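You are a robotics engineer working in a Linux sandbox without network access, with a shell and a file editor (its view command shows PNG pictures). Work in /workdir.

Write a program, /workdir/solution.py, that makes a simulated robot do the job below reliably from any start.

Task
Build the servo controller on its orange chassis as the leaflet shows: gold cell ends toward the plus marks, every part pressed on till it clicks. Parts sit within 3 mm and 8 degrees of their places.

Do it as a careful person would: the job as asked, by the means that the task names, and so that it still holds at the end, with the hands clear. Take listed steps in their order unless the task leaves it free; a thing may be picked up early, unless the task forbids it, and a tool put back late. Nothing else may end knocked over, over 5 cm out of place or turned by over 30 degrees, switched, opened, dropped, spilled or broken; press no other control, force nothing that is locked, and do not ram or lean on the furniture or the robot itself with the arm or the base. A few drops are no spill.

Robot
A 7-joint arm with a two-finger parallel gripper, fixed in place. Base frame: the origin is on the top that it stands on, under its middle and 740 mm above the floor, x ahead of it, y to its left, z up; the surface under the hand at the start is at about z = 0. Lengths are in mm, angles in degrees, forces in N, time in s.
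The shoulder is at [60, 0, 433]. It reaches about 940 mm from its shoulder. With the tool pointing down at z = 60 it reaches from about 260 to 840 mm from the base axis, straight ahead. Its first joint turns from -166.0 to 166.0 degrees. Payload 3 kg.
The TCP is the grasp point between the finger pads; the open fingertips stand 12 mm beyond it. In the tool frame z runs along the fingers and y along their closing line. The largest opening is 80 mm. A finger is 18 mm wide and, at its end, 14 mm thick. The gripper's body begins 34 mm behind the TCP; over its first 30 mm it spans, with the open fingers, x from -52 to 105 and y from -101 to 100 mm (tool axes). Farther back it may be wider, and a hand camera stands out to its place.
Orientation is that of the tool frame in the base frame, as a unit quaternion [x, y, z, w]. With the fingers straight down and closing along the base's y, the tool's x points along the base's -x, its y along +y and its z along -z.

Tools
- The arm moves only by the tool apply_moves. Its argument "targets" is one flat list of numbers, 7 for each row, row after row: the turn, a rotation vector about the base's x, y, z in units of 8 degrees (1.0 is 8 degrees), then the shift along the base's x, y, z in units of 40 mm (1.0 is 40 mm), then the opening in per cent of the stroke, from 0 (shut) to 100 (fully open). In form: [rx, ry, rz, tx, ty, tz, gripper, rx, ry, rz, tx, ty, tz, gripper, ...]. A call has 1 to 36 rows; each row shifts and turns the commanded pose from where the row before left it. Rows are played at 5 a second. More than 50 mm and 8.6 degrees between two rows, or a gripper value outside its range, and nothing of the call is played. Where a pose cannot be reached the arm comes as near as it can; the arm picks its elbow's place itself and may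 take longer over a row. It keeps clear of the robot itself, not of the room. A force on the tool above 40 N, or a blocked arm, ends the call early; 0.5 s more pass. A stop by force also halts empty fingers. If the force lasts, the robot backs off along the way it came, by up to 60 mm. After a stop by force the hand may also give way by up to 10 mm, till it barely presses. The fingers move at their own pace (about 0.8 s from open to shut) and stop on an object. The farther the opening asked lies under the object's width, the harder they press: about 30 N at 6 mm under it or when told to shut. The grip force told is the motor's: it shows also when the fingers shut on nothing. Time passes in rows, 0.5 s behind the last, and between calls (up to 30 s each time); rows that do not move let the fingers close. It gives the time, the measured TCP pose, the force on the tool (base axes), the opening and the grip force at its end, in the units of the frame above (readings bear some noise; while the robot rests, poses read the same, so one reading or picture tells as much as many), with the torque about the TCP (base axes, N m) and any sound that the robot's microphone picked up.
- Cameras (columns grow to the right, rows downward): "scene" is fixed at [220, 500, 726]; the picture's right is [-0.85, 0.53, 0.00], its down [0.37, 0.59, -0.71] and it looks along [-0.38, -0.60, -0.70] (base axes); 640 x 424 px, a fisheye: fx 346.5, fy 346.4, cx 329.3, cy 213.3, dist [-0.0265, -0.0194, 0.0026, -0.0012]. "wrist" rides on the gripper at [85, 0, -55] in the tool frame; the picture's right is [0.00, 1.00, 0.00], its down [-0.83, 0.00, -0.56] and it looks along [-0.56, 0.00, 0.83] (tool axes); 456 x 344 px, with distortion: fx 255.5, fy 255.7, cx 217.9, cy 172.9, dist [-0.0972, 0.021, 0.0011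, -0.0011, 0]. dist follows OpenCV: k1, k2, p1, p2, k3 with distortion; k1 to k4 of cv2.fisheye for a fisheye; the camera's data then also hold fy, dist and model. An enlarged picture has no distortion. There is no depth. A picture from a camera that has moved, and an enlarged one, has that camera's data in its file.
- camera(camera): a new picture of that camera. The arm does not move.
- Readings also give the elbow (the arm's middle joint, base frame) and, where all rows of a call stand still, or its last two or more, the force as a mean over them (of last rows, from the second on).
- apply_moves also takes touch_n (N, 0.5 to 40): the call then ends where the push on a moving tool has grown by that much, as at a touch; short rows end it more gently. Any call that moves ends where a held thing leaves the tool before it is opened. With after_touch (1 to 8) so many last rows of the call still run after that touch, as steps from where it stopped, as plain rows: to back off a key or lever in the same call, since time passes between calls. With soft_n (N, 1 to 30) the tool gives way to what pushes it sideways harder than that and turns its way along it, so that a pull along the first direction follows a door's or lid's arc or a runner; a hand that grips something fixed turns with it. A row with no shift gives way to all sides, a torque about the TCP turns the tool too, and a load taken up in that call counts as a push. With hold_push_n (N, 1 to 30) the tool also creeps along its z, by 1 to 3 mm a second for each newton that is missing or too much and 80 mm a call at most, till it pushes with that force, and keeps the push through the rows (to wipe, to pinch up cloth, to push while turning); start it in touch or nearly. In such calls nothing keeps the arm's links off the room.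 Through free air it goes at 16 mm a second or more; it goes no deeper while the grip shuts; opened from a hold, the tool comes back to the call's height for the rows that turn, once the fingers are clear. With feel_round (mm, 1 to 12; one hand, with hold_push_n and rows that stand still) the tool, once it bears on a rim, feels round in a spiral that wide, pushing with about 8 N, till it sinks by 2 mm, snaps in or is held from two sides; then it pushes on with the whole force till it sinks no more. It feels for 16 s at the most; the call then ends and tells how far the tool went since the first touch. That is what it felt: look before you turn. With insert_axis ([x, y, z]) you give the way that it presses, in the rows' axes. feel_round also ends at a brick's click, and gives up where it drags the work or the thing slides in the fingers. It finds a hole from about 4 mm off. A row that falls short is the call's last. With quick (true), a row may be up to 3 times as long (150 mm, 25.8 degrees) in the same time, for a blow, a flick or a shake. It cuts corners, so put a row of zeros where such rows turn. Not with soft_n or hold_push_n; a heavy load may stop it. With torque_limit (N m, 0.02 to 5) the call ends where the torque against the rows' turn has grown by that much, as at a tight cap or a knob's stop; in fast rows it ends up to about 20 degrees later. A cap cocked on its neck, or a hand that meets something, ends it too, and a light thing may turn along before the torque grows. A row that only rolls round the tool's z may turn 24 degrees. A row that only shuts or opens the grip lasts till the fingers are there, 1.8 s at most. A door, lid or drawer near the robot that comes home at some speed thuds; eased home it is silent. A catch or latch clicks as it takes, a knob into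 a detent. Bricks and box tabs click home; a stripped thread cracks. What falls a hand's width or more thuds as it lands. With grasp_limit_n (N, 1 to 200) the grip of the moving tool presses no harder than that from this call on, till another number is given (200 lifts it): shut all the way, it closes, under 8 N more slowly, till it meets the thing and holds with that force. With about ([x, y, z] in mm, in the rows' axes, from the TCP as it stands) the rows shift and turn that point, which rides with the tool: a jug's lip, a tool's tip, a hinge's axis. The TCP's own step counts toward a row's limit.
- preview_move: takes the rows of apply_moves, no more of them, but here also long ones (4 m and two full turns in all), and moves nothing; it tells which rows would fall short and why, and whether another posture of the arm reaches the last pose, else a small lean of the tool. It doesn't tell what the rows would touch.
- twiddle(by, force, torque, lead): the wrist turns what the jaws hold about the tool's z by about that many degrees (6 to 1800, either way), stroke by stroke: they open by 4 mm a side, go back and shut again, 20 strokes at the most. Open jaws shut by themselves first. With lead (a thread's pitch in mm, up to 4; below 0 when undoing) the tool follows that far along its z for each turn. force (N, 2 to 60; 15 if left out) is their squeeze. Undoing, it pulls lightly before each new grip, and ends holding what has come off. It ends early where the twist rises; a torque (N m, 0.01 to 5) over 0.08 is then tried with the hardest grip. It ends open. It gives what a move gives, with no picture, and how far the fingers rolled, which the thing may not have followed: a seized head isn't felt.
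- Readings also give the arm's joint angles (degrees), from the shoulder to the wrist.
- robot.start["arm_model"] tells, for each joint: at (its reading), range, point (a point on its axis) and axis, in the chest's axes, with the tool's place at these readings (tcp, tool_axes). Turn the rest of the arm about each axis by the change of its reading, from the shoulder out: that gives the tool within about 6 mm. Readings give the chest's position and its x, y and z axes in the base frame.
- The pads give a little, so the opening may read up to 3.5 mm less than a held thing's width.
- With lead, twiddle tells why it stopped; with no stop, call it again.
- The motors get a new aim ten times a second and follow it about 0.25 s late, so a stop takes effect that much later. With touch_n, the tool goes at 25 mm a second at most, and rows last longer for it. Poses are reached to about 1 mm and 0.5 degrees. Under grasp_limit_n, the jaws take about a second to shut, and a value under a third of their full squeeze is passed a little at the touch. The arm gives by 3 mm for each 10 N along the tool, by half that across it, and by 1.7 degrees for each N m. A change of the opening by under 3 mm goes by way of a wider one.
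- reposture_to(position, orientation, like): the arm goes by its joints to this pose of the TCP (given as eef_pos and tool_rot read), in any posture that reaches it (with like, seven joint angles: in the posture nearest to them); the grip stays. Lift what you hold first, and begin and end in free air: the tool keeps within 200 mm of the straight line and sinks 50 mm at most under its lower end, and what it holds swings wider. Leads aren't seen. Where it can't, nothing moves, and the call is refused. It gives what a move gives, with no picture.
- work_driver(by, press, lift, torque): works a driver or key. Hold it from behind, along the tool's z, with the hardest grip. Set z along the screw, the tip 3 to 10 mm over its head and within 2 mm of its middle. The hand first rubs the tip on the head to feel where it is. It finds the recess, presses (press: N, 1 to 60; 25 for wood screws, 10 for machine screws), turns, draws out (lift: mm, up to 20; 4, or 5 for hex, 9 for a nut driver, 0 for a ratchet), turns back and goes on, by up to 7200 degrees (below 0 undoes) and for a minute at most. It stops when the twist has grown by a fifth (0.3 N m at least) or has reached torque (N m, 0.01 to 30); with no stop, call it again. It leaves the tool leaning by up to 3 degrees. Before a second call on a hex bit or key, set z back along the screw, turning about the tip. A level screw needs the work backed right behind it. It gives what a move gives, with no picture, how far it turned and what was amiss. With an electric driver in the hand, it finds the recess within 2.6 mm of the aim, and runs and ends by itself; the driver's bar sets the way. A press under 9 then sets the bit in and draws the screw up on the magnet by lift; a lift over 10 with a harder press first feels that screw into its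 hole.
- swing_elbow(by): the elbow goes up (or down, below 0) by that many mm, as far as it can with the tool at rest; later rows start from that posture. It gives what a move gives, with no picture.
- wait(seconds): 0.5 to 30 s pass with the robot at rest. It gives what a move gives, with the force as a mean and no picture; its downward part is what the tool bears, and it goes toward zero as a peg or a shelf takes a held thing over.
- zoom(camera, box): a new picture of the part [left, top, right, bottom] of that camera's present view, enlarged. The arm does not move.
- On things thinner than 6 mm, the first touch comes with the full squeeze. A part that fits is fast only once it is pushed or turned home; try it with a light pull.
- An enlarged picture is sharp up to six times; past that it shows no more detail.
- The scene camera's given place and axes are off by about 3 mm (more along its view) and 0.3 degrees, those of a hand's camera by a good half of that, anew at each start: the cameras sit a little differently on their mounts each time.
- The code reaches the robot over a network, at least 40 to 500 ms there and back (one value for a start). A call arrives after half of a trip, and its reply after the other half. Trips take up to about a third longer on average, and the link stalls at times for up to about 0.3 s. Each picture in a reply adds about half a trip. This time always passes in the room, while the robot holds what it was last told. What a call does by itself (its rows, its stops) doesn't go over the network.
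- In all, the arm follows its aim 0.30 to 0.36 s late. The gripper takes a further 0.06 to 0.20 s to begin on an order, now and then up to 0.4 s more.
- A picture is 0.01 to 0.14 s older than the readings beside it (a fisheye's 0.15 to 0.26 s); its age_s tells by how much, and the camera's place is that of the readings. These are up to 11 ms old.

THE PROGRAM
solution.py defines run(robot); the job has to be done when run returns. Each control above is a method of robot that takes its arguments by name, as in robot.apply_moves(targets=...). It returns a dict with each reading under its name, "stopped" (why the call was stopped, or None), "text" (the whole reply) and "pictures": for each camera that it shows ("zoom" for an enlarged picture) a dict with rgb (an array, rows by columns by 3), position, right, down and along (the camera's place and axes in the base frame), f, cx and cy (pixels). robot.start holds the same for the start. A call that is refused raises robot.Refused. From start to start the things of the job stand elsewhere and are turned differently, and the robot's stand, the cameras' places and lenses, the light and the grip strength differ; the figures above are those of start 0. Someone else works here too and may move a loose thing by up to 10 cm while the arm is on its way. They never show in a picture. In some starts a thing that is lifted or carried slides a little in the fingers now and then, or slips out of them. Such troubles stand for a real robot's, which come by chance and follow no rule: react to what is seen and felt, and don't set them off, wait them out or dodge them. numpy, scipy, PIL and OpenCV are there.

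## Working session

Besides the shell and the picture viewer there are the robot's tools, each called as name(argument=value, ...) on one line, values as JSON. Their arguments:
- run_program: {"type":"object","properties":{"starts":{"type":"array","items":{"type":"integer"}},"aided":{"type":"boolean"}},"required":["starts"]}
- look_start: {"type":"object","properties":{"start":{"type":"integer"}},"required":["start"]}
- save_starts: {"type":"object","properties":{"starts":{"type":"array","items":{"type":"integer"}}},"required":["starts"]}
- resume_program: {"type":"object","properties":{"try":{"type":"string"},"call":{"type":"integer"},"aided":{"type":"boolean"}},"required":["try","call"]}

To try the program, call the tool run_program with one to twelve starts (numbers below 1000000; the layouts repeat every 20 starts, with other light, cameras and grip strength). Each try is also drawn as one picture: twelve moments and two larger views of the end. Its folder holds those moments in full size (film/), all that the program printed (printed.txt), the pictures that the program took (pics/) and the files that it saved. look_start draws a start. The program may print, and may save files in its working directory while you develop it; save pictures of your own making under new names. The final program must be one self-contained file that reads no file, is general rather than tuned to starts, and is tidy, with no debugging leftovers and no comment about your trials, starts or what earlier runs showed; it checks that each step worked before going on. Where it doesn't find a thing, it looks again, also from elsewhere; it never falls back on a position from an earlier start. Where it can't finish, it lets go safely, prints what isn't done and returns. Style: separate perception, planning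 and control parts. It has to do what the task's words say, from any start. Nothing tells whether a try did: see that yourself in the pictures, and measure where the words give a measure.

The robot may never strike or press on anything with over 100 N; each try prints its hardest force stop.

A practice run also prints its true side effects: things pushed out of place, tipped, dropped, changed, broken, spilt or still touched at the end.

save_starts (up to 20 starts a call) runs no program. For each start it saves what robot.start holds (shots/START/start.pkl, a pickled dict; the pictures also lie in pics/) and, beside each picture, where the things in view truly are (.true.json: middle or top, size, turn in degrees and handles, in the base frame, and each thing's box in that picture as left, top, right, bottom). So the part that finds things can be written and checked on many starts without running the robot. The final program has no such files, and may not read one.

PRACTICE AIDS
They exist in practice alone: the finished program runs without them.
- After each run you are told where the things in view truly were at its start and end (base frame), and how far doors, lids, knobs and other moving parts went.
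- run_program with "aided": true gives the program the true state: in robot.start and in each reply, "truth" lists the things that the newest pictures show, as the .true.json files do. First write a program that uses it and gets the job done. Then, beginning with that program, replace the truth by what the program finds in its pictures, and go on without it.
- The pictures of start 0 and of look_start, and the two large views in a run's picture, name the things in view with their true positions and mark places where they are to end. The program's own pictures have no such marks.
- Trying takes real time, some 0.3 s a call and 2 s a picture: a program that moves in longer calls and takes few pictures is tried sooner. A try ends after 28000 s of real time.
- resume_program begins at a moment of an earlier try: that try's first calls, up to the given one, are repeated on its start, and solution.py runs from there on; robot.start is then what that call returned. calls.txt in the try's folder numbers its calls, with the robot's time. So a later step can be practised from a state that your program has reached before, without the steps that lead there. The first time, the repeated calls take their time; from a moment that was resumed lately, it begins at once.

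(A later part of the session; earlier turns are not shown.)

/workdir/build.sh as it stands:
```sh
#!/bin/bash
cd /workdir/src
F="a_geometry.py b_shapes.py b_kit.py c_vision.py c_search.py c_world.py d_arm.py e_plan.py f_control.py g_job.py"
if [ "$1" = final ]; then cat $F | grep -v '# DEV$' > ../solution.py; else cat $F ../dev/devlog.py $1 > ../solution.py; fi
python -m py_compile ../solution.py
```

```bash
cd /workdir; cat src/e_plan.py src/f_control.py
```

```text
# ======================================================================================
# Planning: where to look from, how to take a part, and where to put it
# ======================================================================================

HOVER = 75.0
RELEASE = 5.0


@dataclass
class Stroke:
    """Tool poses on a straight run down to the last one, the opening to come with, and the posture to begin in."""
    poses: np.ndarray
    opening: float
    cost: float
    target: np.ndarray = None
    posture: np.ndarray = None


def cheapest(strokes, room, near, load=Boxes(), wanted=5):
    """The strokes that the arm can make, the best first; near is the posture that it comes from."""
    found = []
    for stroke in sorted(strokes, key=lambda stroke: stroke.cost):
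        q, ease = stroke_postures(stroke.poses, HAND_BODY + fingers(stroke.opening) + load, room)
        if len(q):
            costs = stroke.cost + 0.12 * joint_distance(q, near) + 50 * (1 - ease)
            found.append(Stroke(stroke.poses, stroke.opening, costs.min(), stroke.target, q[costs.argmin()]))
        if len(found) == wanted:
            break
    return sorted(found, key=lambda stroke: stroke.cost)


def clear_stroke(poses, opening, width, room, cost, target=None, snug=1.5):
    """A list with the stroke if the hand has room for it, dearer where that is tight; else an empty list."""
    poses, claws = np.array(poses), fingers(opening, width)
    spare = min((HAND_BODY + claws).gap(poses, PEDESTAL, 30).min() - 15, HAND_BODY.gap(poses, room + BENCH, 20).min() - 4)
    if spare < 0 or (finger_room := claws.gap(poses, room, 10).min() - snug) < 0:
        return []
    return [Stroke(poses, opening, cost + 1.5 * max(12 - spare, 0) + 4 * max(3 - finger_room, 0), target)]


def run_in(T):
    """The poses by which the tool comes down to T: along its own axis, and straight down at the last."""
    above = shifted(T, z=12)
    return [above @ pose((0, 0, -back)) for back in (HOVER - 12, 40, 20, 0)] + [T]


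def aimed_at(target, distance, yaw, pitch):
    """The tool pose that has the target in the middle of the camera's picture."""
    T = downward((0, 0, 0), yaw, pitch)
    camera = T @ TOOL_TO_CAMERA
    return shifted(T, *(target - distance * camera[:3, 2] - camera[:3, 3]))


def plan_look(options, target, room, near):
    """The best ones of the (cost, tool pose) options from which the target can be seen."""
    hand, now = HAND_BODY + fingers(80), link_frames(near)[0, 7]
    gaps = hand.gap(np.array([T for _, T in options]), room + PEDESTAL + BENCH, 40)
    return cheapest([Stroke(T[None], 80, cost + 0.05 * norm(turn_between(now, T))) for (cost, T), gap in zip(options, gaps)
                     if gap > 25 and not OWN_BODY.hide(target, (T @ TOOL_TO_CAMERA)[:3, 3], -8)[0]], room, near)


def alike_turns(shape):
    """The turns about its upright axis that leave a shape as it was."""
    return [pose(yaw=yaw) for yaw in np.arange(0, 360, shape.period or 22.5)]


def grasp_at(tip, yaw, pitch):
    """The tool pose whose fingertips reach down to the tip, when it leans by the pitch about its closing line."""
    return downward(np.add(tip, (0, 0, 9 * abs(np.sin(np.radians(pitch))))), yaw, pitch) @ pose((0, 0, -FINGERTIP))


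def grasps(part, pitches):
    """(cost, tool pose in the part's frame) for the part's own grip."""
    flips = (0, 180) if part.shape.period == 360 else (0,)
    options = [(abs(pitch), grasp_at(part.tip, part.across + flip, pitch)) for flip in flips for pitch in pitches]
    gaps = HAND_BODY.gap(np.array([G for _, G in options]), part.shape.boxes)
    return [(cost + max(20 - gap, 0), G) for (cost, G), gap in zip(options, gaps) if gap > 6]


def openings(width):
    return [(0, min(width + 15, 80)), (8, width + 8)]


def plan_seating(part, grasp, bench, near):
    """Strokes that take a part, held by this grasp, straight down to its seat."""
    room, strokes = bench.room(part, fine=True), []
    for turn in alike_turns(part.shape):
        seat = bench.chassis @ part.seat @ turn
        poses = [shifted(seat @ grasp, z=z) for z in (HOVER, 50, 25, part.drop)]
        strokes += clear_stroke(poses, part.width + RELEASE, part.width, room, 0, seat, snug=0.2)
    return cheapest(strokes, bench.room(part), near, part.shape.bounds.at(inv(grasp)), 3)


def plan_pick(part, place, bench, near):
    """Strokes that take the part from this place with a grasp that also suits its seat."""
    if place[2, 2] < 0.98:
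        return []
    room, found = bench.room(part, fine=True), []
    for cost, G in sorted(grasps(part, (0,) if part.drop else (0, 12, -12, 24, -24)), key=lambda option: option[0]):
        if found and found[0].cost < cost + 25:
            break
        strokes = [stroke for turn in alike_turns(part.shape) for extra, opening in openings(part.width)
                   for stroke in clear_stroke(run_in(place @ turn @ G), opening, part.width, room, cost + extra)]
        picks = cheapest(strokes, room, near)
        seatings = plan_seating(part, G, bench, picks[0].posture) if picks else []
        for pick in picks if seatings else []:
            pick.cost += seatings[0].cost
            found.append(pick)
        found.sort(key=lambda stroke: stroke.cost)
    return found


def rough_grasps(part):
    """(cost, tool pose, width) for grasps that serve to move the part as it lies."""
    pitches = (0, 15, -15, 28, 40, 46, 52)
    if part.shape.size.max() > 100:
        return [(cost, part.place @ G, part.width) for cost, G in grasps(part, pitches)]
    corners, middle = carry(part.place, part.shape.corners), carry(part.place, part.shape.middle)
    flattest = part.place[:3, abs(part.place[2, :3]).argmin()]
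    upright_round = part.shape.period == 0 and abs(part.place[2, 2]) > 0.9
    tip = np.array([*middle[:2], corners[:, 2].min() + min(0.4 * np.ptp(corners[:, 2]), 8 if part.shape.period == 180 else 4)])
    options = []
    for turn, pitch, (extra, back, up) in itertools.product(range(0, 360, 15), pitches, ((0, 0, 0), (15, 2, 3))):
        yaw = np.degrees(np.arctan2(flattest[1], flattest[0])) + turn
        T = grasp_at(carry(pose(tip, yaw), (back * np.sign(pitch), 0, up)), yaw, pitch)
        skew, width = 0 if upright_round else abs((turn + 45) % 90 - 45), np.ptp(corners @ T[:3, 1])
        if width < 70:
            options.append((0.5 * abs(pitch) + 1.5 * skew + 0.1 * width + extra, T, width))
    return options


def rough_picks(part, room, near):
    return cheapest([stroke for cost, T, width in rough_grasps(part) for extra, opening in openings(width)
                     for stroke in clear_stroke(run_in(T), opening, 0.6 * width, room, cost + extra)], room, near)


def in_the_way(part, bench, near):
    """The loose part that most keeps the hand from this one, and the room that the hand needs."""
    others = [other for other in bench.parts if other is not part and not other.fitted and other.place is not None]
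    for pick in rough_picks(part, bench.fixtures(fine=True), near)[:1] if others else []:
        swept = sum(((HAND_BODY + fingers(pick.opening)).at(T) for T in pick.poses), Boxes())
        return min(others, key=lambda other: other.shape.bounds.gap(other.place, swept)[0]), swept
    raise Trouble('there is no room to take it')


def free_spots(part, bench, around, keep_off):
    """Spots on the bare bench with room for the part and the fingers round it, the best first."""
    spots = GRID[::4, ::4][bench.wood[::4, ::4]]
    radius = norm(spots - (60, 0, 0), axis=1)
    room = bench.room(part) + OWN_BODY + keep_off
    spare = np.minimum(room.distance(spots + (0, 0, 5), 300) - part.shape.size.max() / 2 - 22,
                       room.distance(spots + (0, 0, 130), 300) - 95)
    edge = cv2.distanceTransform(bench.wood.astype(np.uint8), cv2.DIST_L2, 3)[::4, ::4][bench.wood[::4, ::4]] * GRID_STEP
    cost = (0.3 * norm(spots - around, axis=1) + 0.5 * abs(radius - 390) + 2 * np.maximum(40 - spare, 0)
            + np.maximum(80 - edge, 0))
    chosen = []
    for spot in spots[cost.argsort()][(spare > 0)[cost.argsort()]]:
        if len(chosen) < 5 and all(norm(spot - other) > 70 for other in chosen):
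            chosen.append(spot)
    return chosen


def plan_setting_down(part, grasp, rest, spot, bench, near):
    """Strokes that set the held part down on the spot, resting as given, and turned so that it can be taken for its seat."""
    room, strokes = bench.room(part), []
    rest = shifted(rest, *-carry(rest, part.shape.middle)[:2], -carry(rest, part.shape.corners)[:, 2].min())
    for yaw in range(0, 360, 30):
        place = pose(spot, yaw) @ rest
        strokes += clear_stroke(run_in(place @ grasp), 80, 0, room, 0, place)
    return cheapest(strokes, room, near, part.shape.bounds.at(inv(grasp)), 12)


def plan_parking(part, grasp, bench, near):
    """Strokes that set the held part down upright on some free spot."""
    for spot in free_spots(part, bench, link_frames(near)[0, 7, :3, 3] * (1, 1, 0), Boxes()):
        strokes = plan_setting_down(part, grasp, pose(), spot, bench, near)
        if strokes:
            return sorted(strokes[:6], key=lambda put: not plan_pick(part, put.target, bench, put.posture))
    raise Trouble('there is no free spot for it')


def plan_fetch(part, bench, near, keep_off=Boxes()):
    """A stroke that takes the part with any grasp, and one that sets it down where it is easy to take for its seat."""
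    picks = rough_picks(part, bench.room(part, fine=True), near)[:2]
    for pick, spot in itertools.product(picks, free_spots(part, bench, part.place[:3, 3], keep_off)):
        grasp = inv(part.place) @ pick.poses[-1]
        for put in plan_setting_down(part, grasp, part.place, spot, bench, pick.posture):
            if plan_pick(part, put.target, bench, put.posture):
                return pick, put
    if picks:
        raise Trouble('there is no place from which it can be taken to its seat')
    return None


# ======================================================================================
# Control: the arm and its camera
# ======================================================================================

class Arm:
    """The robot's controls, with the pose that it was last told (aim) and what it reads."""

    def __init__(self, robot):
        self.robot, self.opening, self.mount, self.snapped = robot, 80.0, np.eye(4), False
        self.note(robot.start)
        self.aim = self.tool

    def note(self, reply):
        self.tool = pose(reply['eef_pos'])
        self.tool[:3, :3] = Rotation.from_quat(reply['tool_rot']).as_matrix()
        self.posture, self.width = np.array(reply['joint angles'], float), reply['gripper_width']
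        self.force = np.array(reply.get('mean force', reply['wrist_force']), float)
        for sound in re.findall('snap|click|pop', str(reply.get('heard'))):
            self.snapped = sound != 'pop'
        if reply.get('heard') or reply.get('stopped'): log('    call', W[0].calls, reply.get('heard'), str(reply.get('stopped'))[:100], self.force)  # DEV
        return reply

    def move(self, T=None, opening=None, step=25.0, rests=0, **options):
        """Go straight to T, by step mm a row, and rest there; tells whether nothing stopped the arm."""
        start, T = self.aim, self.aim if T is None else T
        self.opening = self.opening if opening is None else min(opening, 80.0)
        shift, turn, grip = T[:3, 3] - start[:3, 3], turn_between(start, T), self.opening / 0.8
        count = int(np.clip(np.ceil(max(norm(shift) / step, norm(turn) / 5)), 1, 36 - rests))
        rows = [*turn / 8 / count, *shift / 40 / count, grip] * count + [0, 0, 0, 0, 0, 0, grip] * rests
        reply = self.note(self.robot.apply_moves(targets=[float(x) for x in rows], **options))
        self.aim = T
        if "on the row's line" in str(reply['stopped']):
            share = np.clip(dot(self.tool[:3, 3] - start[:3, 3], shift) / max(shift @ shift, 1e-6), 0, 1)
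            self.aim = shifted(T, *(share - 1) * shift)
        elif reply['stopped'] or 'hold_push_n' in options or apart(self.tool, T) > 4 + 0.35 * norm(self.force):
            log('    short', (self.tool - T)[:3, 3], self.force)  # DEV
            self.aim = self.tool
            return False
        return not reply['stopped']

    def go(self, T=None, opening=None, **options):
        """A move that nothing should stop."""
        if not self.move(T, opening, **options):
            raise Trouble('the arm was stopped on its way')

    def swing(self, goal, longest=70.0):
        """Go to a posture on the straight way in joint space, in legs short enough for the robot to keep to it."""
        change = abs(goal - self.posture) * (1, 1, 1, 1, 1, 1, 0.55)
        for q in np.linspace(self.posture, goal, int(change.max() / longest) + 2)[1:]:
            T = link_frames(q)[0, 7]
            try:
                reply = self.note(self.robot.reposture_to(
                    position=T[:3, 3].tolist(), orientation=Rotation.from_matrix(T[:3, :3]).as_quat().tolist(), like=q.tolist()))
            except self.robot.Refused:
                log('REFUSED', longest, self.posture, q)  # DEV
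                if longest > 10:
                    self.swing(q, longest / 3)
                elif not self.move(T):
                    raise Trouble('the arm found no way')
                continue
            self.aim = self.tool if reply['stopped'] else T
            if reply['stopped']:
                raise Trouble(f'the arm was stopped: {reply["stopped"]}')
            if abs(q - self.posture).max() > 10: log('DEV', q, self.posture)  # DEV

    def travel(self, strokes, room, load=Boxes()):
        """Go to where the first of the strokes that can be got to begins, and return that stroke."""
        for stroke in strokes[:4]:
            if not len(load.frames) and self.opening > stroke.opening + 3:
                self.move(opening=stroke.opening)
            way = plan_way(self.posture, stroke.posture, HAND_BODY + fingers(self.width) + load, room)
            if way is not None:
                for posture in way:
                    self.swing(posture)
                if apart(self.aim, stroke.poses[0]) < 15:
                    return stroke
        raise Trouble('there is no clear way for the arm')

    def look(self):
        picture = self.robot.camera(camera='wrist')['pictures']['wrist']
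        keep(picture, self)  # DEV
        self.wide = View(picture, self.mount, self.tool, self.width)
        return self.wide

    def zoom(self, points):
        """An enlarged picture round these points, from where the last look was taken."""
        size = np.array([self.wide.width, self.wide.height], float)
        pixels = np.clip(self.wide.project(points), 0, size)
        half = size / 2 * np.clip(((np.ptp(pixels, axis=0) + 8) / size).max(), 1 / 6, 1)
        middle = np.clip((pixels.min(0) + pixels.max(0)) / 2, half, size - half)
        picture = self.robot.zoom(camera='wrist', box=[*map(float, middle - half), *map(float, middle + half)])['pictures']['zoom']
        keep(picture, self); View.number = None; view = View(picture, self.mount, self.tool, self.width); view.number = KEPT[0]; return view  # DEV
        return View(picture, self.mount, self.tool, self.width)

    def study(self, shape, T, slack=6.0):
        """A new enlarged picture of a shape that is thought to be at T."""
        self.look()
        return self.zoom(carry(T, shape.middle + (shape.size / 2 + slack) * CUBE))
```

```bash
cd /workdir; cat src/g_job.py
```

```text
# ======================================================================================
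# Control: the job
# ======================================================================================

BEARINGS = (0, -40, -80, 40, 80)
LINE_UP = 18.0
TRIES = 8
FEELERS = [(0, 0), (0, 1.3), (0, -1.3), (1.4, 0), (-1.4, 0), (2.8, 0), (-2.8, 0), (1.4, 1.3), (1.4, -1.3), (-1.4, 1.3), (-1.4, -1.3)]


class Scout:
    """Moves the camera about to learn where things are."""

    def __init__(self, arm, bench):
        self.arm, self.bench = arm, bench

    def look_from(self, options, target, room):
        """A picture from the best of the (cost, tool pose) options, or None if the arm gets to none of them."""
        try:
            self.arm.travel(plan_look(options, target, room, self.arm.posture), room)
        except Trouble as trouble:
            print(f'Could not look at {np.round(target[:2])}: {trouble}')
            return None
        return self.arm.look()

    def look_at(self, target, distance, yaw=None, lean=22):
        """A picture of the target from above, with the hand leaning by about this much, and turned by the yaw if given."""
        yaws = [(0, y) for y in range(0, 360, 30)] if yaw is None else [(abs(y), yaw + y) for y in (0, 20, -20, 40, -40)]
        return self.look_from([(cost + abs(pitch - lean), aimed_at(target, distance, y, pitch))
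                               for cost, y in yaws for pitch in (0, 22, 40)], target, self.bench.room())

    def overlook(self, bearing, radius, room):
        """A picture of the bench in this direction, from high up."""
        target = carry(pose((60, 0, 0), bearing), (radius, 0, 0))
        return self.look_from([(abs(turn) / 3 + (30 - pitch), aimed_at(target, 520, bearing + turn, pitch))
                               for turn in (0, 30, -30, 60, -60) for pitch in (30, 20, 8)], target, room)

    def survey(self):
        """Sweep over the bench, keeping above everything and over wood that has been seen, and find the chassis."""
        bench, best = self.bench, (LIKELY, None)
        self.arm.move(shifted(self.arm.aim, z=max(330 - self.arm.aim[2, 3], 0)))
        bench.views.append(self.arm.look())
        for offset, radius in ((0, 340), (15, 420), (-15, 260)):
            for bearing in BEARINGS:
                bench.map_out()
                view = self.overlook(bearing + offset, radius, bench.room() + Boxes.spanning((-900, 1200, -1200, 1200, 0, 275)))
                if view is not None:
                    bench.views.append(view)
                    for spot in blobs(view, CHASSIS) if best[0] < 0.75 else []:
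                        best = max(best, locate(view, CHASSIS, spot), key=lambda fit: fit[0])
            if best[1] is not None:
                bench.chassis = best[1]
                bench.map_out()
                bench.find_leaflet()
                bench.map_out()
                return
        raise Trouble('the chassis was not found')

    def measure_chassis(self):
        """Look at the chassis from all round, for its exact place, the camera's mount and the plus marks."""
        bench, views = self.bench, []
        for turn, lean in ((0, 0), (90, 40), (180, 0), (270, 22), (45, 40), (225, 0), (135, 22)):
            if len(views) < 10 and self.look_at(carry(bench.chassis, (0, 0, PLATE_TOP)), 260, heading(bench.chassis) + turn, lean):
                views += [self.arm.zoom(carry(bench.chassis, (x, 0, PLATE_TOP) + CUBE * (55, 66, 0))) for x in (-55, 55)]
        if len(views) < 6:
            raise Trouble('the chassis could not be seen from enough sides')
        bench.chassis, self.arm.mount = calibrate(CHASSIS, bench.chassis, views, self.arm.mount)
        log('chassis', bench.chassis[:3, 3], heading(bench.chassis), self.arm.mount[:3, 3], turn_between(pose(), self.arm.mount), len(views), [round(likeness(v, CHASSIS, bench.chassis), 2) for v in views])  # DEV
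        if np.median([likeness(view, CHASSIS, bench.chassis) for view in views]) < LIKELY:
            raise Trouble('the chassis does not look as it should')
        for cell in (part for part in bench.parts if part.shape is CELL):
            if plus_end(views, bench.chassis, cell.seat[0, 3]) < 0:
                cell.seat = cell.seat @ pose(yaw=180)

    def search_for(self, parts):
        bench = self.bench
        return Search(parts, OWN_BODY + bench.leaflet + bench.walls + bench.assembly() + bench.loose())

    def scan(self, search):
        """Enlarge each patch of the last picture that may be one of the parts searched for."""
        zooms = []
        for shape, spot in search.leads(self.arm.wide):
            span = max(0.7 * shape.size.max(), 30)
            view = next((view for at, size, view in zooms if size == span and norm((at - spot)[:2]) < 0.35 * span), None)
            if view is None:
                view = self.arm.zoom(spot + CUBE * (span, span, 10))
                zooms.append((spot, span, view))
            search.judge(view, shape, spot)

    def take_stock(self):
        """Find the loose parts and the cell rest."""
        bench, rest = self.bench, Part('cell rest', CELL_REST, None, None, None)
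        search = self.search_for(bench.parts + [rest])
        for bearing in (0, -35, -70, 35, 70):
            view = self.overlook(bearing, 330, bench.room())
            if view is not None:
                bench.views.append(view)
                self.scan(search)
        for thing, sighting in search.best(LIKELY):
            thing.place = sighting.place
            log('found', thing.name, round(sighting.score, 2), thing.place[:2, 3], round(heading(thing.place)), truth(thing, thing.place))  # DEV
        if rest.place is not None:
            bench.cell_rest = CELL_REST.bounds.at(rest.place)
        bench.map_out()
        keep_map(bench)  # DEV

    def dump(self):  # DEV
        self.arm.look(); log('TRUTH', [t for t in (W[0].truth or []) if t['tilt'] > 5 or t['foot_top_z'][0] > 1])  # DEV
  # DEV
    def seek(self, part):
        """Find a part anew: round where it was last, then all over the bench, then at whatever looked a bit like it."""
        bench, near = self.bench, part.last_seen
        search = self.search_for([part])

        def looks():
            if near is not None:
                yield self.look_at(np.array([*near[:2], 0]), 330)
                yield self.look_at(np.array([*near[:2], 0]), 400, heading(self.arm.tool) + 270)
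            for bearing, radius in itertools.product((-90, -45, 0, 45, 90), (260, 480)):
                yield self.overlook(bearing, radius, bench.room())
            for hint in sorted(search.sightings, key=lambda sighting: -sighting.score)[:5]:
                yield self.look_at(hint.place[:3, 3], 230)

        for _ in filter(None, looks()):
            self.scan(search)
            log('  seek', part.name, [(round(s.score, 2), s.place[:3, 3]) for s in search.sightings])  # DEV
            for _, sighting in search.best(0.68):
                bench.note(part, sighting.place)
                bench.map_out()
                return
        raise Trouble('it was not found')


@dataclass
class Hold:
    """A part in the fingers: the tool's pose in the part's frame, the opening, and a picture from when it was taken."""
    part: Part
    grasp: np.ndarray
    width: float
    picture: View

    @property
    def load(self):
        return self.part.shape.bounds.at(inv(self.grasp))


class Fitter:
    """Takes the parts and presses them on."""

    def __init__(self, arm, bench, scout):
        self.arm, self.bench, self.scout, self.hold = arm, bench, scout, None

    def fit(self, part):
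        """Get one part on, trying again after a mishap."""
        for _ in range(TRIES):
            try:
                for lost in self.bench.parts:
                    if lost.place is None and (lost is part or lost.last_seen is not None):
                        self.scout.seek(lost)
                picks = plan_pick(part, part.place, self.bench, self.arm.posture)
                if not picks:
                    self.fetch(part)
                elif self.take(part, picks):
                    return self.seat(part)
            except Trouble as trouble:
                print(f'Trouble with the {part.name}: {trouble}')
                self.recover()
        raise Trouble(f'the {part.name} would not go on')

    def recover(self):
        """Rise clear of the work, and set down what the fingers still hold."""
        arm = self.arm
        arm.move(rests=4)
        if self.hold and arm.width < self.hold.width - 4:
            print(f'The {self.hold.part.name} has slipped out of the fingers.')
            self.hold.part.last_seen, self.hold = arm.tool[:3, 3], None
            self.scout.dump()  # DEV
        arm.move(shifted(arm.aim, z=max(120 - arm.aim[2, 3], 0)), step=12)
        if self.hold:
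            self.set_down(plan_parking(self.hold.part, self.hold.grasp, self.bench, arm.posture))

    def close_in(self, part, strokes):
        """Come down over the part, looking twice; returns the tool's pose for the grip, or None if the part has moved."""
        arm, bench, planned = self.arm, self.bench, part.place
        stroke = arm.travel(strokes, bench.room())
        arm.go(stroke.poses[0], stroke.opening)
        views = [arm.study(part.shape, planned, 12)]
        score, place = locate(views[0], part.shape, carry(planned, part.shape.middle), [planned])
        log(' hover', round(score, 2), round(stroke.cost), round(stroke.opening), arm.posture.round(), truth(part, planned))  # DEV
        if score < 0.5:
            print(f'The {part.name} is not where it was.')
            return bench.note(part, None)
        bench.note(part, min((place @ turn for turn in alike_turns(part.shape)), key=lambda T: norm(turn_between(T, planned))))
        if apart(part.place, planned) > 8 or norm(turn_between(planned, part.place)) > 12:
            return None
        grasp = inv(planned) @ stroke.poses[-1]
        arm.go(run_in(part.place @ grasp)[2], touch_n=6)
        views.append(arm.study(part.shape, part.place))
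        place = refine(part.shape, part.place, views, (2, 1.5, 1, 0.6), (0, 1, 2, 5))
        log('  z', (place - part.place)[:3, 3], round(likeness(views[1], part.shape, place), 2))  # DEV
        place = refine(part.shape, bench.settled(part.shape, place), views, (1.5, 1, 0.6))
        if likeness(views[1], part.shape, place) < 0.5:
            arm.go(stroke.poses[0])
            return None
        part.place = min((place @ turn for turn in alike_turns(part.shape)), key=lambda T: norm(turn_between(T, planned)))
        return part.place @ grasp

    def take(self, part, strokes):
        """Go down to the part, grip it and lift it; tells whether it was still there to be taken."""
        arm, grip = self.arm, self.close_in(part, strokes)
        if grip is None:
            return False
        poses, opening = run_in(grip), arm.opening
        if not (arm.move(poses[-2], touch_n=6) and arm.move(grip, step=3, touch_n=4)):
            arm.move(poses[-2])
            arm.move(poses[0])
            raise Trouble('the fingers met something')
        arm.move(opening=0, rests=2)
        view = arm.study(part.shape, part.place)
        place = refine(part.shape, part.place, [view], (2, 1.5, 1, 0.6))
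        log('  shut', arm.width, (arm.tool - arm.aim)[:3, 3], (place - part.place)[:3, 3], turn_between(part.place, place), round(likeness(view, part.shape, place), 2), truth(part, place, arm.tool))  # DEV
        if arm.width < 0.6 * part.shape.size.min() and arm.width < part.width - 4:
            arm.move(opening=opening, rests=2)
            arm.move(poses[-2])
            arm.move(poses[0])
            raise Trouble('the fingers shut on nothing')
        self.hold = Hold(part, inv(place) @ arm.tool, arm.width, view)
        self.bench.note(part, None)
        arm.go(poses[-2], step=6)
        arm.go(poses[0])
        return True

    def check_hold(self):
        """Make sure that the part is still in the fingers as it was."""
        arm, hold = self.arm, self.hold
        if arm.width < hold.width - 4:
            raise Trouble('the fingers have shut')
        view = arm.study(hold.part.shape, arm.tool @ inv(hold.grasp))
        log('  hold', arm.width, truth(hold.part, arm.tool @ inv(hold.grasp), arm.tool))  # DEV
        keep_hold(hold, arm)  # DEV

    def set_down(self, strokes):
        """Set the held part down by one of these strokes."""
        arm, hold = self.arm, self.hold
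        stroke = arm.travel(strokes, self.bench.room(), hold.load)
        self.check_hold()
        if arm.move(stroke.poses[-2], touch_n=3):
            arm.move(shifted(stroke.poses[-1], z=-3), step=1.5, touch_n=2.5)
        self.let_go(12)
        self.bench.note(hold.part, stroke.target)
        arm.go(shifted(arm.aim, z=12))
        arm.go(stroke.poses[0])

    def let_go(self, by):
        if self.arm.width < self.hold.width - 4:
            raise Trouble('the fingers have shut')
        self.hold = None
        self.arm.move(opening=self.arm.width + by, rests=2)

    def fetch(self, part, keep_off=Boxes(), depth=2):
        """Move a part that cannot be taken for its seat as it lies to a spot where it can; or first one that is in its way."""
        plan = plan_fetch(part, self.bench, self.arm.posture, keep_off)
        if plan is None and not depth:
            raise Trouble('there is no room to take it')
        if plan is None:
            other, needed = in_the_way(part, self.bench, self.arm.posture)
            print(f'The {other.name} is in the way of the {part.name}.')
            return self.fetch(other, keep_off + needed, depth - 1)
        pick, put = plan
        log(' fetch to', put.target[:2, 3], 'lean', round(np.degrees(np.arccos(-0.99999 * pick.poses[-1][2, 2]))))  # DEV
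        if self.take(part, [pick]):
            self.set_down([put])

    def seat(self, part):
        """Bring the held part to its seat and press it on."""
        arm, bench, hold = self.arm, self.bench, self.hold
        stroke = arm.travel(plan_seating(part, hold.grasp, bench, arm.posture), bench.room(), hold.load)
        log(' seat', round(stroke.cost), arm.posture.round())  # DEV
        self.check_hold()
        arm.go(shifted(stroke.target @ hold.grasp, z=LINE_UP), touch_n=6)
        self.check_hold()
        goal, arm.snapped = stroke.target @ hold.grasp, False
        self.find_way_in(shifted(goal, z=part.drop))
        if not part.drop and not self.press(goal):
            raise Trouble('it did not click')
        self.let_go(RELEASE + 1)
        part.last_seen = stroke.target[:3, 3]
        arm.go(shifted(arm.aim, z=20), step=7)
        arm.go(shifted(goal, z=HOVER))
        self.inspect(part, stroke.target)
        if not arm.snapped:
            over = shifted(stroke.target, z=part.shape.corners[:, 2].max() + FINGERTIP)
            over[:3, :3] = goal[:3, :3]
            arm.go(shifted(over, z=20), opening=0)
            arm.move(over, step=1.5, touch_n=5)
            clicked = self.press(over)
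            arm.go(shifted(goal, z=HOVER))
            arm.go(opening=60)
            self.inspect(part, stroke.target)
            if not clicked:
                raise Trouble('it did not click')
        part.place, part.fitted = stroke.target, True

    def find_way_in(self, goal):
        """Lower the held part to the goal; where it stands on a rim, lift it a little and try beside that."""
        arm = self.arm
        for x, y in FEELERS:
            beside = goal @ pose((x, y, 0))
            if (x, y) != (0, 0):
                arm.go(shifted(arm.aim, z=3), step=3)
                arm.go(shifted(beside, z=arm.aim[2, 3] - beside[2, 3]), rests=1)
            arm.move(beside, step=1.5, touch_n=4)
            log('  touch', (x, y), (arm.tool - goal)[:3, 3], arm.force, arm.snapped)  # DEV
            if arm.width < self.hold.width - 4:
                raise Trouble('the fingers have shut')
            if arm.snapped or arm.tool[2, 3] < goal[2, 3] + 3:
                return
        raise Trouble('it found no way in')

    def inspect(self, part, seat):
        view = self.arm.study(part.shape, seat)
        place = refine(part.shape, seat, [view], (2, 1.5, 1, 0.6), (0, 1, 2, 5))
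        log('  sits', (inv(seat) @ place)[:3, 3], turn_between(seat, place), round(likeness(view, part.shape, place), 2), truth(part, seat))  # DEV

    def press(self, goal):
        """Push on down until the part clicks, then ease off; tells whether it clicked."""
        arm = self.arm
        while not arm.snapped and arm.force[2] < 20 and arm.aim[2, 3] > goal[2, 3] - 12:
            arm.move(shifted(arm.aim, z=-1.5), rests=2)
            log('  push', (arm.tool - goal)[:3, 3], arm.force, arm.snapped)  # DEV
        if arm.force[2] > 7:
            arm.move(shifted(arm.aim, z=0.3 * (arm.force[2] - 4)), rests=1)
        return arm.snapped


def assemble(arm, bench):
    fitter = Fitter(arm, bench, Scout(arm, bench))
    for part in bench.parts:
        if not part.fitted:
            checkpoint(part, arm, bench)  # DEV
            fitter.fit(part)


def run(robot):
    robot = Watched(robot)  # DEV
    arm = Arm(robot)
    bench = Bench(arm.tool[:2, 3], robot.start['pictures']['scene']['position'])
    scout = Scout(arm, bench)
    scout.survey()
    scout.measure_chassis()
    scout.take_stock()
    assemble(arm, bench)
```

```bash
cd /workdir; cat dev/devlog.py dev/exp1.py dev/lib.py dev/t7.py dev/t8.py dev/ed.py; ls runs; ls runs/021_start2 | head -30; ls shots
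```

```text
import json, time
np.set_printoptions(suppress=True, precision=1, linewidth=200)
KEPT = [0]
def log(*a):
    print(f'[{KEPT[0]}]', *a, flush=True)
def clock():
    return round(time.process_time())
def keep(p, arm):
    KEPT[0] += 1
    n = f'p{KEPT[0]:03d}'
    cv2.imwrite(n + '.png', np.asarray(p['rgb'])[:, :, ::-1])
    json.dump({**{k: (x.tolist() if hasattr(x, 'tolist') else x) for k, x in p.items() if k != 'rgb'}, 'opening': arm.width, 'tool': arm.tool.tolist(), 'mount': arm.mount.tolist()}, open(n + '.json', 'w'))
def keep_map(B):
    import pickle
    pickle.dump({'wood': B.wood, 'chassis': B.chassis, 'places': [p.place for p in B.parts], **{k: (getattr(B, k).frames, getattr(B, k).halves) for k in ('walls', 'leaflet', 'cell_rest', 'strangers', 'scene_camera')}}, open('bench.pkl', 'wb'))
import pickle
W = [None]
class Watched:
    def __init__(self, robot, calls=0):
        self.r, self.calls, self.truth = robot, calls, None
        self.start, self.Refused = robot.start, robot.Refused
        W[0] = self
    def __getattr__(self, name):
        def call(**k):
            self.calls += 1
            reply = getattr(self.r, name)(**k)
            if reply.get('truth') and name == 'camera': self.truth = reply['truth']
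            return reply
        return call
def truth(part, T, axes=None):
    t = W[0].truth
    if not t: return ''
    t = t['things'] if isinstance(t, dict) else t
    name = {'hood': 'controller hood', 'first cell': 'lithium cell', 'second cell': 'lithium cell'}.get(part.name, part.name)
    c = carry(T, part.shape.middle)
    t = sorted([x for x in t if x['name'] == name], key=lambda x: norm(np.array(x['centre']) - c))
    if not t: return 'T?'
    d = np.array(t[0]['centre']) - c
    if axes is not None: d = d @ axes[:3, :3]
    per = part.shape.period or 1e-9
    return f"T{d} yaw {(t[0]['yaw'] - heading(T) + per / 2) % per - per / 2:.1f} tilt {t[0].get('tilt')}"
def plain(x):
    if isinstance(x, Boxes): return ('B', x.frames, x.halves)
    if isinstance(x, View): return ('V', {**vars(x), 'blurs': {}})
    if isinstance(x, Part): return ('P', {k: v for k, v in vars(x).items() if k != 'shape'})
    if isinstance(x, list): return ('L', [plain(i) for i in x])
    return ('X', x)
def unplain(x):
    if x[0] == 'B': return Boxes(x[1], x[2])
    if x[0] == 'V':
        v = View.__new__(View); v.__dict__.update(x[1]); return v
    if x[0] == 'P':
        p = next(p for p in kit() if p.name == x[1]['name'])
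        p.place, p.fitted = x[1]['place'], x[1]['fitted']
        p.seat[:3, :3] = x[1]['seat'][:3, :3]
        return p
    if x[0] == 'L': return [unplain(i) for i in x[1]]
    return x[1]
def checkpoint(part, arm, bench):
    log(f'== {part.name}  cpu {clock()} call {W[0].calls}')
    pickle.dump({'bench': {k: plain(v) for k, v in vars(bench).items()}, 'mount': arm.mount, 'aim': arm.aim, 'opening': arm.opening, 'kept': KEPT[0]},
                open(f'c{W[0].calls}.pkl', 'wb'))
def restore(robot, folder, call):
    d = pickle.load(open(f'/workdir/runs/{folder}/c{call}.pkl', 'rb'))
    robot = Watched(robot, call)
    arm = Arm(robot); arm.mount, arm.aim, arm.opening = d['mount'], d['aim'], d['opening']; KEPT[0] = d['kept']
    bench = Bench((0, 0), (0, 0, 0)); bench.__dict__.update({k: unplain(v) for k, v in d['bench'].items()})
    return arm, bench
def keep_hold(hold, arm):
    json.dump({'part': hold.part.name, 'grasp': hold.grasp.tolist(), 'ref': hold.picture.number, 'now': KEPT[0], 'truth': truth(hold.part, arm.tool @ inv(hold.grasp), arm.tool)}, open(f'h{KEPT[0]:03d}.json', 'w'))

def run(robot):
    arm, bench = restore(robot, '018_start0', 328)
    fit = Fitter(arm, bench, Scout(arm, bench))
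    def zs():
        arm.look(); log('   TRUE', [(t['name'][:4], t['foot_top_z'][0], t['tilt']) for t in W[0].truth if t['foot_top_z'][0] > 15])
    def step(tag, x=0, y=0, z=0):
        arm.move(shifted(arm.aim, x, y, z), rests=3)
        log(tag, (arm.tool - G)[:3, 3], arm.force, arm.snapped)
    part = bench.parts[3]
    G0 = grasp_at(part.tip, 0, 0)
    st = arm.travel(plan_seating(part, G0, bench, arm.posture), bench.room())
    G = st.target @ G0
    arm.move(opening=30); arm.move(shifted(G, z=20)); arm.move(G, step=4, touch_n=4); zs()
    arm.move(opening=0, rests=3); arm.snapped = True; step('gripped')
    for i in range(14):
        step('pull', z=0.6)
        if not arm.snapped: break
    zs()
    for i in range(16):
        step('push', z=-0.6)
        if arm.snapped: break
    zs()
    for ax in ((0.5, 0), (0, 0.5)):
        for i in range(8):
            step('side', *ax)
            if not arm.snapped: break
        zs()
        arm.move(shifted(G, z=arm.aim[2, 3] - G[2, 3]), rests=2)
        for i in range(8):
            if arm.snapped: break
            step('push', z=-0.6)
        zs()
    for i in range(10):
        step('pull', z=1)
        if not arm.snapped: break
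    for (x, y), push in (((2, 0), 2), ((-1, 2), 8)):
        arm.move(shifted(G, z=12), step=4); arm.move(shifted(G, x, y, 12))
        arm.move(shifted(G, x, y, 0), step=1.5, touch_n=3); log('touch', (arm.tool - G)[:3, 3], arm.force)
        r = arm.note(arm.robot.apply_moves(targets=[0.0] * 14, feel_round=4, hold_push_n=push, insert_axis=[0, 0, -1]))
        arm.aim = arm.tool
        log(r['text'].replace('\n', ' | ')[:900]); step('after'); zs()
        for i in range(6):
            if arm.snapped: break
            step('push', z=-1)
        for i in range(10):
            step('pull', z=1)
            if not arm.snapped: break
        zs()
import glob, json, sys, time
for f in ('a_geometry','b_shapes','b_kit','c_vision','c_search','c_world','d_arm','e_plan'):
    try: exec(compile(open(f'/workdir/src/{f}.py').read(),f,'exec'))
    except FileNotFoundError: pass
from util import load, save
np.set_printoptions(precision=2,suppress=True,linewidth=170)
def mk(p,mount=np.eye(4),opening=80):
    c=load(p); v=View(c,mount)
    if 'dist' in c: v=View(c,mount,v.given@inv(TOOL_TO_CAMERA),opening)
    return v
def draw(v,shape,T,im=None,k=2,col=(0,255,255)):
    if im is None: im=cv2.resize(v.rgb,None,fx=k,fy=k,interpolation=cv2.INTER_CUBIC)
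    for u in v.project(carry(T,shape.edges(v.eye(T))[:,:3])): cv2.circle(im,tuple(np.clip(((u+.5)*k-.5)*8,-1e5,1e5).round().astype(int).tolist()),8,col,-1,cv2.LINE_AA,3)
    return im
def dims(shape,obs,reach=1.0,show=None):
    """obs: list of (T,[views]); estimates plane offsets with free level poses"""
    cols={};A=[];b=[];w=[]
    def col(k): return cols.setdefault(k,len(cols))
    for oi,(T,views) in enumerate(obs):
        for v in views:
            m=match_edges(v,shape,T,reach); r=m.misses(T); P=carry(T,m.rows[:,:3]); u0=v.project(P)
            G=np.stack([dot(v.project(P+e*.01)-u0,m.normals)/.01 for e in T[:3,:3].T],-1)
            for i,row in enumerate(m.rows):
                s=shape.solids[int(row[14])];e={}
                if row[12]: N=np.array([row[6:9]]);D=N.T
                else: N=np.array([row[6:9],row[9:12]]);D=np.linalg.pinv(N)
                for n,d in zip(N,D.T):
                    nl=s.frame[:3,:3].T@n; ax=abs(nl).argmax()
                    if s.round and abs(nl[2])<.5:
                        e[col((int(row[14]),'r'))]=G[i]@d
                        if not np.allclose(s.outline.mean(0),0): e[col((int(row[14]),'cx'))]=G[i]@d*nl[0];e[col((int(row[14]),'cy'))]=G[i]@d*nl[1]
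                    else: e[col((int(row[14]),'xyz'[ax]+'-+'[int(nl[ax]>0)]))]=G[i]@d
                A.append(e);b.append(-r[i]);w.append(m.weights[i])
    M=np.zeros((len(A),len(cols)))
    for i,e in enumerate(A):
        for k,x in e.items(): M[i,k]=x
    b=np.array(b);w=np.array(w);x=np.zeros(len(cols))
    for sp in (6,4,2,1.5,1,1):
        ww=w/(1+((M@x-b)/sp)**2)**2; H=(M.T*ww)@M; x=np.linalg.solve(H+np.eye(len(x))*2,(M.T*ww)@b)
    for i,s in enumerate(shape.solids):
        if show and i not in show: continue
        base={'x-':s.outline[:,0].min(),'x+':s.outline[:,0].max(),'y-':s.outline[:,1].min(),'y+':s.outline[:,1].max(),'z-':s.low,'z+':s.high,'r':np.ptp(s.outline[:,0])/2,'cx':s.outline[:,0].mean(),'cy':s.outline[:,1].mean()}
        print('  ',i,' '.join(f"{k}{base[k]:.1f}>{base[k]+x[cols[i,k]]*(-1 if k[-1]=='-' else 1):.2f}" for k in base if (i,k) in cols and H[cols[i,k],cols[i,k]]>15))
def classim(v):
    im=np.zeros(v.classes.shape+(3,),np.uint8)+np.uint8([255,0,255])
    for b,c in ((WOOD,(170,130,80)),(LIGHT,(230,230,230)),(DARK,(20,20,20)),(RED,(200,0,0)),(ORANGE,(255,120,0)),(PURPLE,(120,0,200)),(BLUE,(0,60,255)),(GREEN,(0,180,0)),(YELLOW,(255,255,0))): im[(v.classes&b)>0]=c
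    return im
def mapim(B):
    im=cv2.resize(np.where(B.wood[...,None],np.uint8([200,170,120]),np.uint8([90,90,90])),None,fx=2,fy=2,interpolation=cv2.INTER_NEAREST)
    for boxes,c in ((B.walls,(255,255,255)),(B.leaflet,(0,255,255)),(B.strangers,(255,0,0)),(B.assembly()+B.loose(),(0,0,255)),(OWN_BODY,(0,0,0))):
        for f,h in zip(boxes.frames,boxes.halves):
            P=carry(f,np.array(list(itertools.product((1,-1),repeat=3)))*h)
            u=((P[:,:2]-GRID[0,0,:2])/GRID_STEP*2+1).astype(np.int32)
            cv2.polylines(im,[cv2.convexHull(u)],True,c,1)
            if boxes is B.strangers: cv2.putText(im,f'{2*h[2]:.0f}',tuple(u.mean(0).astype(int).tolist()),0,.33,(255,255,0))
    return im
def log(*a): print(*a)
def pv(run,n):
    c=load(f'/workdir/runs/{run}/p{n:03d}.png'); return View(c,c['mount'],c['tool'],c['opening'])
def sheet(ims,cols=3,w=608,name='m.png'):
    ims=[cv2.resize(i,(w,int(w*.754)),interpolation=cv2.INTER_AREA) for i in ims]
    while len(ims)%cols: ims.append(ims[0]*0)
    save(name,np.vstack([np.hstack(ims[i:i+cols]) for i in range(0,len(ims),cols)]))
from lib import *
import pickle
exec(open('/workdir/dev/devlog.py').read().split('import pickle\nW')[1].join(['W','']))
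def state(folder,call):
    d = pickle.load(open(f'/workdir/runs/{folder}/c{call}.pkl', 'rb'))
    bench = Bench((0, 0), (0, 0, 0)); bench.__dict__.update({k: unplain(v) for k, v in d['bench'].items()})
    return bench,d
if __name__=='__main__':
    B,d=state('015_start0',175)
    part=B.parts[3]; near=postures_for(d['aim'])[0]
    save('m.png',cv2.resize(mapim(B),None,fx=1.5,fy=1.5))
    room=B.room(part,fine=True)
    st=[s for c,T,w in rough_grasps(part) for e,o in openings(w) for s in clear_stroke(run_in(T),o,.6*w,room,c+e)]
    print(len(st),len(cheapest(st,room,near)),free_spots(part,B))
    for c,T,w in rough_grasps(part):
        P=np.array(run_in(T)); g=(HAND_BODY+fingers(w+8)).gap(P,PEDESTAL,60).min()
        if g>0: print(round(heading(T)),round(np.degrees(np.arccos(-T[2,2]))),round(g),round(HAND_BODY.gap(P,room+BENCH,20).min()),round(fingers(w+8).gap(P,room,20).min()),len(stroke_postures(P,HAND_BODY,room)[0]),len(postures_for(T)))
from t7 import *
def why(B,part,near,pitches=(0,)):
  room=B.room(part,fine=True)
  for c,G in grasps(part,pitches):
    for turn in alike_turns(part.shape):
      seat=B.chassis@part.seat@turn
      P=np.array([shifted(seat@G,z=z) for z in (HOVER,50,25,part.drop)])
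      claws=fingers(part.width+RELEASE,part.width)
      print(round(c),round(heading(P[-1])), (HAND_BODY+claws).gap(P,PEDESTAL,60), HAND_BODY.gap(P,room,20).min().round(1), claws.gap(P,room,10).min().round(1), len(stroke_postures(P,HAND_BODY+claws,B.room(part))[0]))
if __name__=='__main__':
  B,d=state('019_start0',362); near=postures_for(d['aim'])[0]
  for i in (7,8,9,10):
    print(B.parts[i].name); why(B,B.parts[i],near)
    B.parts[i].place=B.chassis@B.parts[i].seat; B.parts[i].fitted=True
def sub(p,a,b):
    p='/workdir/src/'+p; s=open(p).read(); assert s.count(a)>=1,(p,a); open(p,'w').write(s.replace(a,b))
def span(p,a,b,new):
    p='/workdir/src/'+p; s=open(p).read(); i=s.index(a); j=s.index(b,i) if b else len(s); open(p,'w').write(s[:i]+new+s[j:])
002_start1
003_start0
004_start0
005_start0
006_start0
007_start11
008_start0
009_start0
010_start0
010_start3
011_start0
011_start14
011_start15
011_start18
011_start6
011_start7
011_start9
012_start0
013_start0
014_start0
015_start0
016_start0
017_start0
018_start0
019_start0
020_start0
021_start1
021_start2
021_start3
021_start4
022_start0
bench.pkl
c116.pkl
c229.pkl
c281.pkl
c430.pkl
c462.pkl
c513.pkl
c546.pkl
c609.pkl
c648.pkl
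c682.pkl
c80.pkl
calls.txt
film
film.png
h061.json
h063.json
h081.json
h083.json
h085.json
h093.json
h095.json
h105.json
h107.json
h117.json
h127.json
h129.json
h131.json
h139.json
h141.json
0
1
10
11
12
13
14
15
16
17
18
19
2
3
4
5
6
7
8
9
```

```bash
cd /workdir; sed -i 's/    part = bench.parts\[3\]/    part = bench.parts[3]; part.fitted = False; part.place = None/' dev/exp1.py; ./build.sh ../dev/exp1.py; grep -n "==" runs/018_start0/printed.txt; cat runs/021_start2/printed.txt | tail -60
```

```text
1:[146] == terminal block  cpu 1 call 297
13:[158] == buzzer  cpu 2 call 328
[213]  hover 0.95 31 80 [ -29.   31.  -32.  150.   80.   16. -116.] T[ 0.6 -2.4 -0. ] yaw 0.9 tilt 0
[215]   z [ 0.  -0.3 -0.1] 0.92
[217]   shut 64.0 [ 0.2 -0.2 -0. ] [-0.3 -0.5  0. ] [ 0.   0.  -0.2] 0.82 T[ 0.3  0.2 -0.3] yaw 0.5 tilt 1
[217]  seat 18 [-21.  17.   6. 161. 142.  -3.  23.]
[219]   hold 64.0 T[-0.7  0.9  0.1] yaw 0.4 tilt 1
[221]   hold 64.0 T[-0.6  0.6 -0.2] yaw 0.3 tilt 1
[221]     call 633 None stopped in row 8: the force on the tool changed by as much as was asked; the commanded pose now lies [0.5 1.9 0. ]
[221]   touch (0, 0) [ 0.2 -0.2  0.4] [0.5 1.9 0. ] False
[223]   sits [-0.4  3.6  5.7] [0.  0.  0.3] 0.55 T[-0.6 -0.6  6.3] yaw 0.3 tilt 1
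[223]     call 640 None stopped in row 14: the force on the tool changed by as much as was asked; the commanded pose now lie [0.2 0.8 0.3]
[223]   push [ 0.3 -0.2  4.7] [-0.2 -0.2  2.9] False
[223]   push [ 0.3 -0.2  4.6] [0.1 0.2 6.8] False
[223]   push [ 0.2 -0.3  2.2] [0.2 0.5 5.6] False
[223]     call 644 snap None [-0.   0.4  5.7]
[223]   push [-0.  -0.5  0.6] [-0.   0.4  5.7] True
[225]   sits [-0.1  0.4  0.5] [0.  0.  0.6] 0.88 T[-0.6 -0.6  0.3] yaw 0.3 tilt 0
[225] == hood  cpu 31 call 648
[227]  hover 0.79 51 29 [ -8.  38. -39. 129.  51.  30.  34.] T[ 1.5 -0.6  0. ] yaw 0.5 tilt 0
[229]   z [-0.2 -0.  -0.6] 0.76
[231]   shut 13.6 [-0.1  0.3 -0. ] [ 0.6 -0.9  0. ] [ 0.   0.  -0.2] 0.82 T[-0.2 -0.8 -0.3] yaw 0.8 tilt 0
[231] REFUSED 70.0 [-28.4  32.5  -8.5 129.8 102.    1.9  -9.1] [-48.3  27.6  20.9 130.2 157.4 -25.5 -56. ]
[231]  seat 40 [-29.  12.  29. 161. 142. -10. -52.]
[233]   hold 13.6 T[-0.5  0.3  0.3] yaw 0.2 tilt 0
[235]   hold 13.6 T[-0.2  0.1 -0.4] yaw 0.3 tilt 0
[235]     call 677 snap stopped in row 12: the force on the tool changed by as much as was asked; the commanded pose now lie [-3.8  3.1  0.5]
[235]   touch (0, 0) [-0.9  0.4  0.3] [-3.8  3.1  0.5] True
[237]   sits [ 0.1 -0.   0. ] [ 0.  0. -0.] 0.85 T[-0.9 -0.4  0.3] yaw 0.3 tilt 0
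[237] == knob  cpu 33 call 682
[239]  hover 0.91 47 33 [-12.  30. -16. 138.  26.  39.  -5.] T[-0.2 -1.   0.6] yaw 0.0 tilt 0
[241]   z [-0.  -0.2 -0.5] 0.86
[243]   shut 16.5 [ 0.2 -0.7 -0.1] [0.4 0.1 0. ] [ 0.  0. -0.] 0.81 T[ 0.8 -0.6 -0.6] yaw 0.0 tilt 0
[243] REFUSED 70.0 [ 23.7  -5.3 -56.4 149.   70.2  11.  -13. ] [  65.2  -41.9 -101.6  160.3  112.7  -18.2  -20. ]
[243] REFUSED 23.333333333333332 [ 44.1 -22.9 -78.5 154.8  91.1  -3.1 -16.2] [  65.2  -41.9 -101.6  160.3  112.7  -18.2  -20. ]
[243]  seat 18 [  66.  -41. -102.  160.  114.  -17.  -21.]
[245]   hold 16.5 T[ 1.1 -1.   0.5] yaw 0.0 tilt 0
[247]   hold 16.5 T[ 1.2 -0.6 -0.2] yaw -0.0 tilt 0
[247]     call 710 None stopped in row 12: the force on the tool changed by as much as was asked; the commanded pose now lie [-0.6 -0.7 -0.5]
[247]   touch (0, 0) [-0.3 -0.8  3.1] [-0.6 -0.7 -0.5] False
[247]   touch (0, 1.3) [ 0.3 -0.8  1.2] [-3.5 -1.7  1.1] False
[247]     call 714 snap, pop None [-4.3 -1.7  4.2]
[247]   push [ 0.1 -0.9  0. ] [-4.3 -1.7  4.2] False
[247]   push [-0.  -0.9 -0.2] [-4.8 -1.8  8.2] False
[247]   push [-0.1 -0.9 -0.3] [-3.9 -1.2 16.6] False
[247]   push [-0.1 -0.9 -0.3] [-3.8 -0.6 21.1] False
Trouble with the knob: it did not click
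[247]     call 720 pop, pop, pop None [-0.1  0.1 -0.5]
[247] DEV [  84.7  -33.4 -117.2  158.8   97.8  -29.6   16. ] [  99.5  -23.9 -130.9  156.1  112.1  -19.2    4.6]
[247] REFUSED 70.0 [  99.5  -23.9 -130.9  156.1  112.1  -19.2    4.6] [  74.7  -32.7 -142.   149.3   61.6    5.4   31. ]
[249]   hold 16.5 T[ 0.5 -0.9 -0. ] yaw 0.0 tilt 5
[249]     call 729 None stopped in row 10: the force on the tool changed by as much as was asked; the commanded pose now lie [-0.4  0.4  1.7]
[251]  hover 0.91 27 33 [ -6.  36. -37. 146.  79.  21.   4.] T[-1.   1.   0.6] yaw -0.0 tilt 0
[253]   z [-0.2 -0.  -0.1] 0.92
[255]   shut 17.1 [ 0.2 -0.1 -0.1] [ 0.6 -0.7  0. ] [ 0.  0. -0.] 0.97 T[-0.3 -0.6 -0.9] yaw 0.0 tilt 0
[255] REFUSED 70.0 [ -5.4  26.8 -34.8 155.4  82.4  14.9 -19.9] [-48.3  17.6  31.4 151.5 145.  -16.  -74. ]
[255]  seat 11 [-50.  18.  34. 152. 142. -16. -70.]
[257]   hold 17.1 T[-0.5 -0.3  0.2] yaw 0.0 tilt 0
[259]   hold 17.1 T[ 0.1 -0.7 -0.3] yaw 0.0 tilt 0
[259]     call 758 snap None [-1.1 -1.2  2.5]
[259]   touch (0, 0) [ 0.1 -0.2  0.3] [-1.1 -1.2  2.5] True
[261]   sits [-0.4  0.7  1.3] [ 0.   0.  -1.7] 0.77 T[-0.5 -0.2  1.9] yaw -0.0 tilt 0
```

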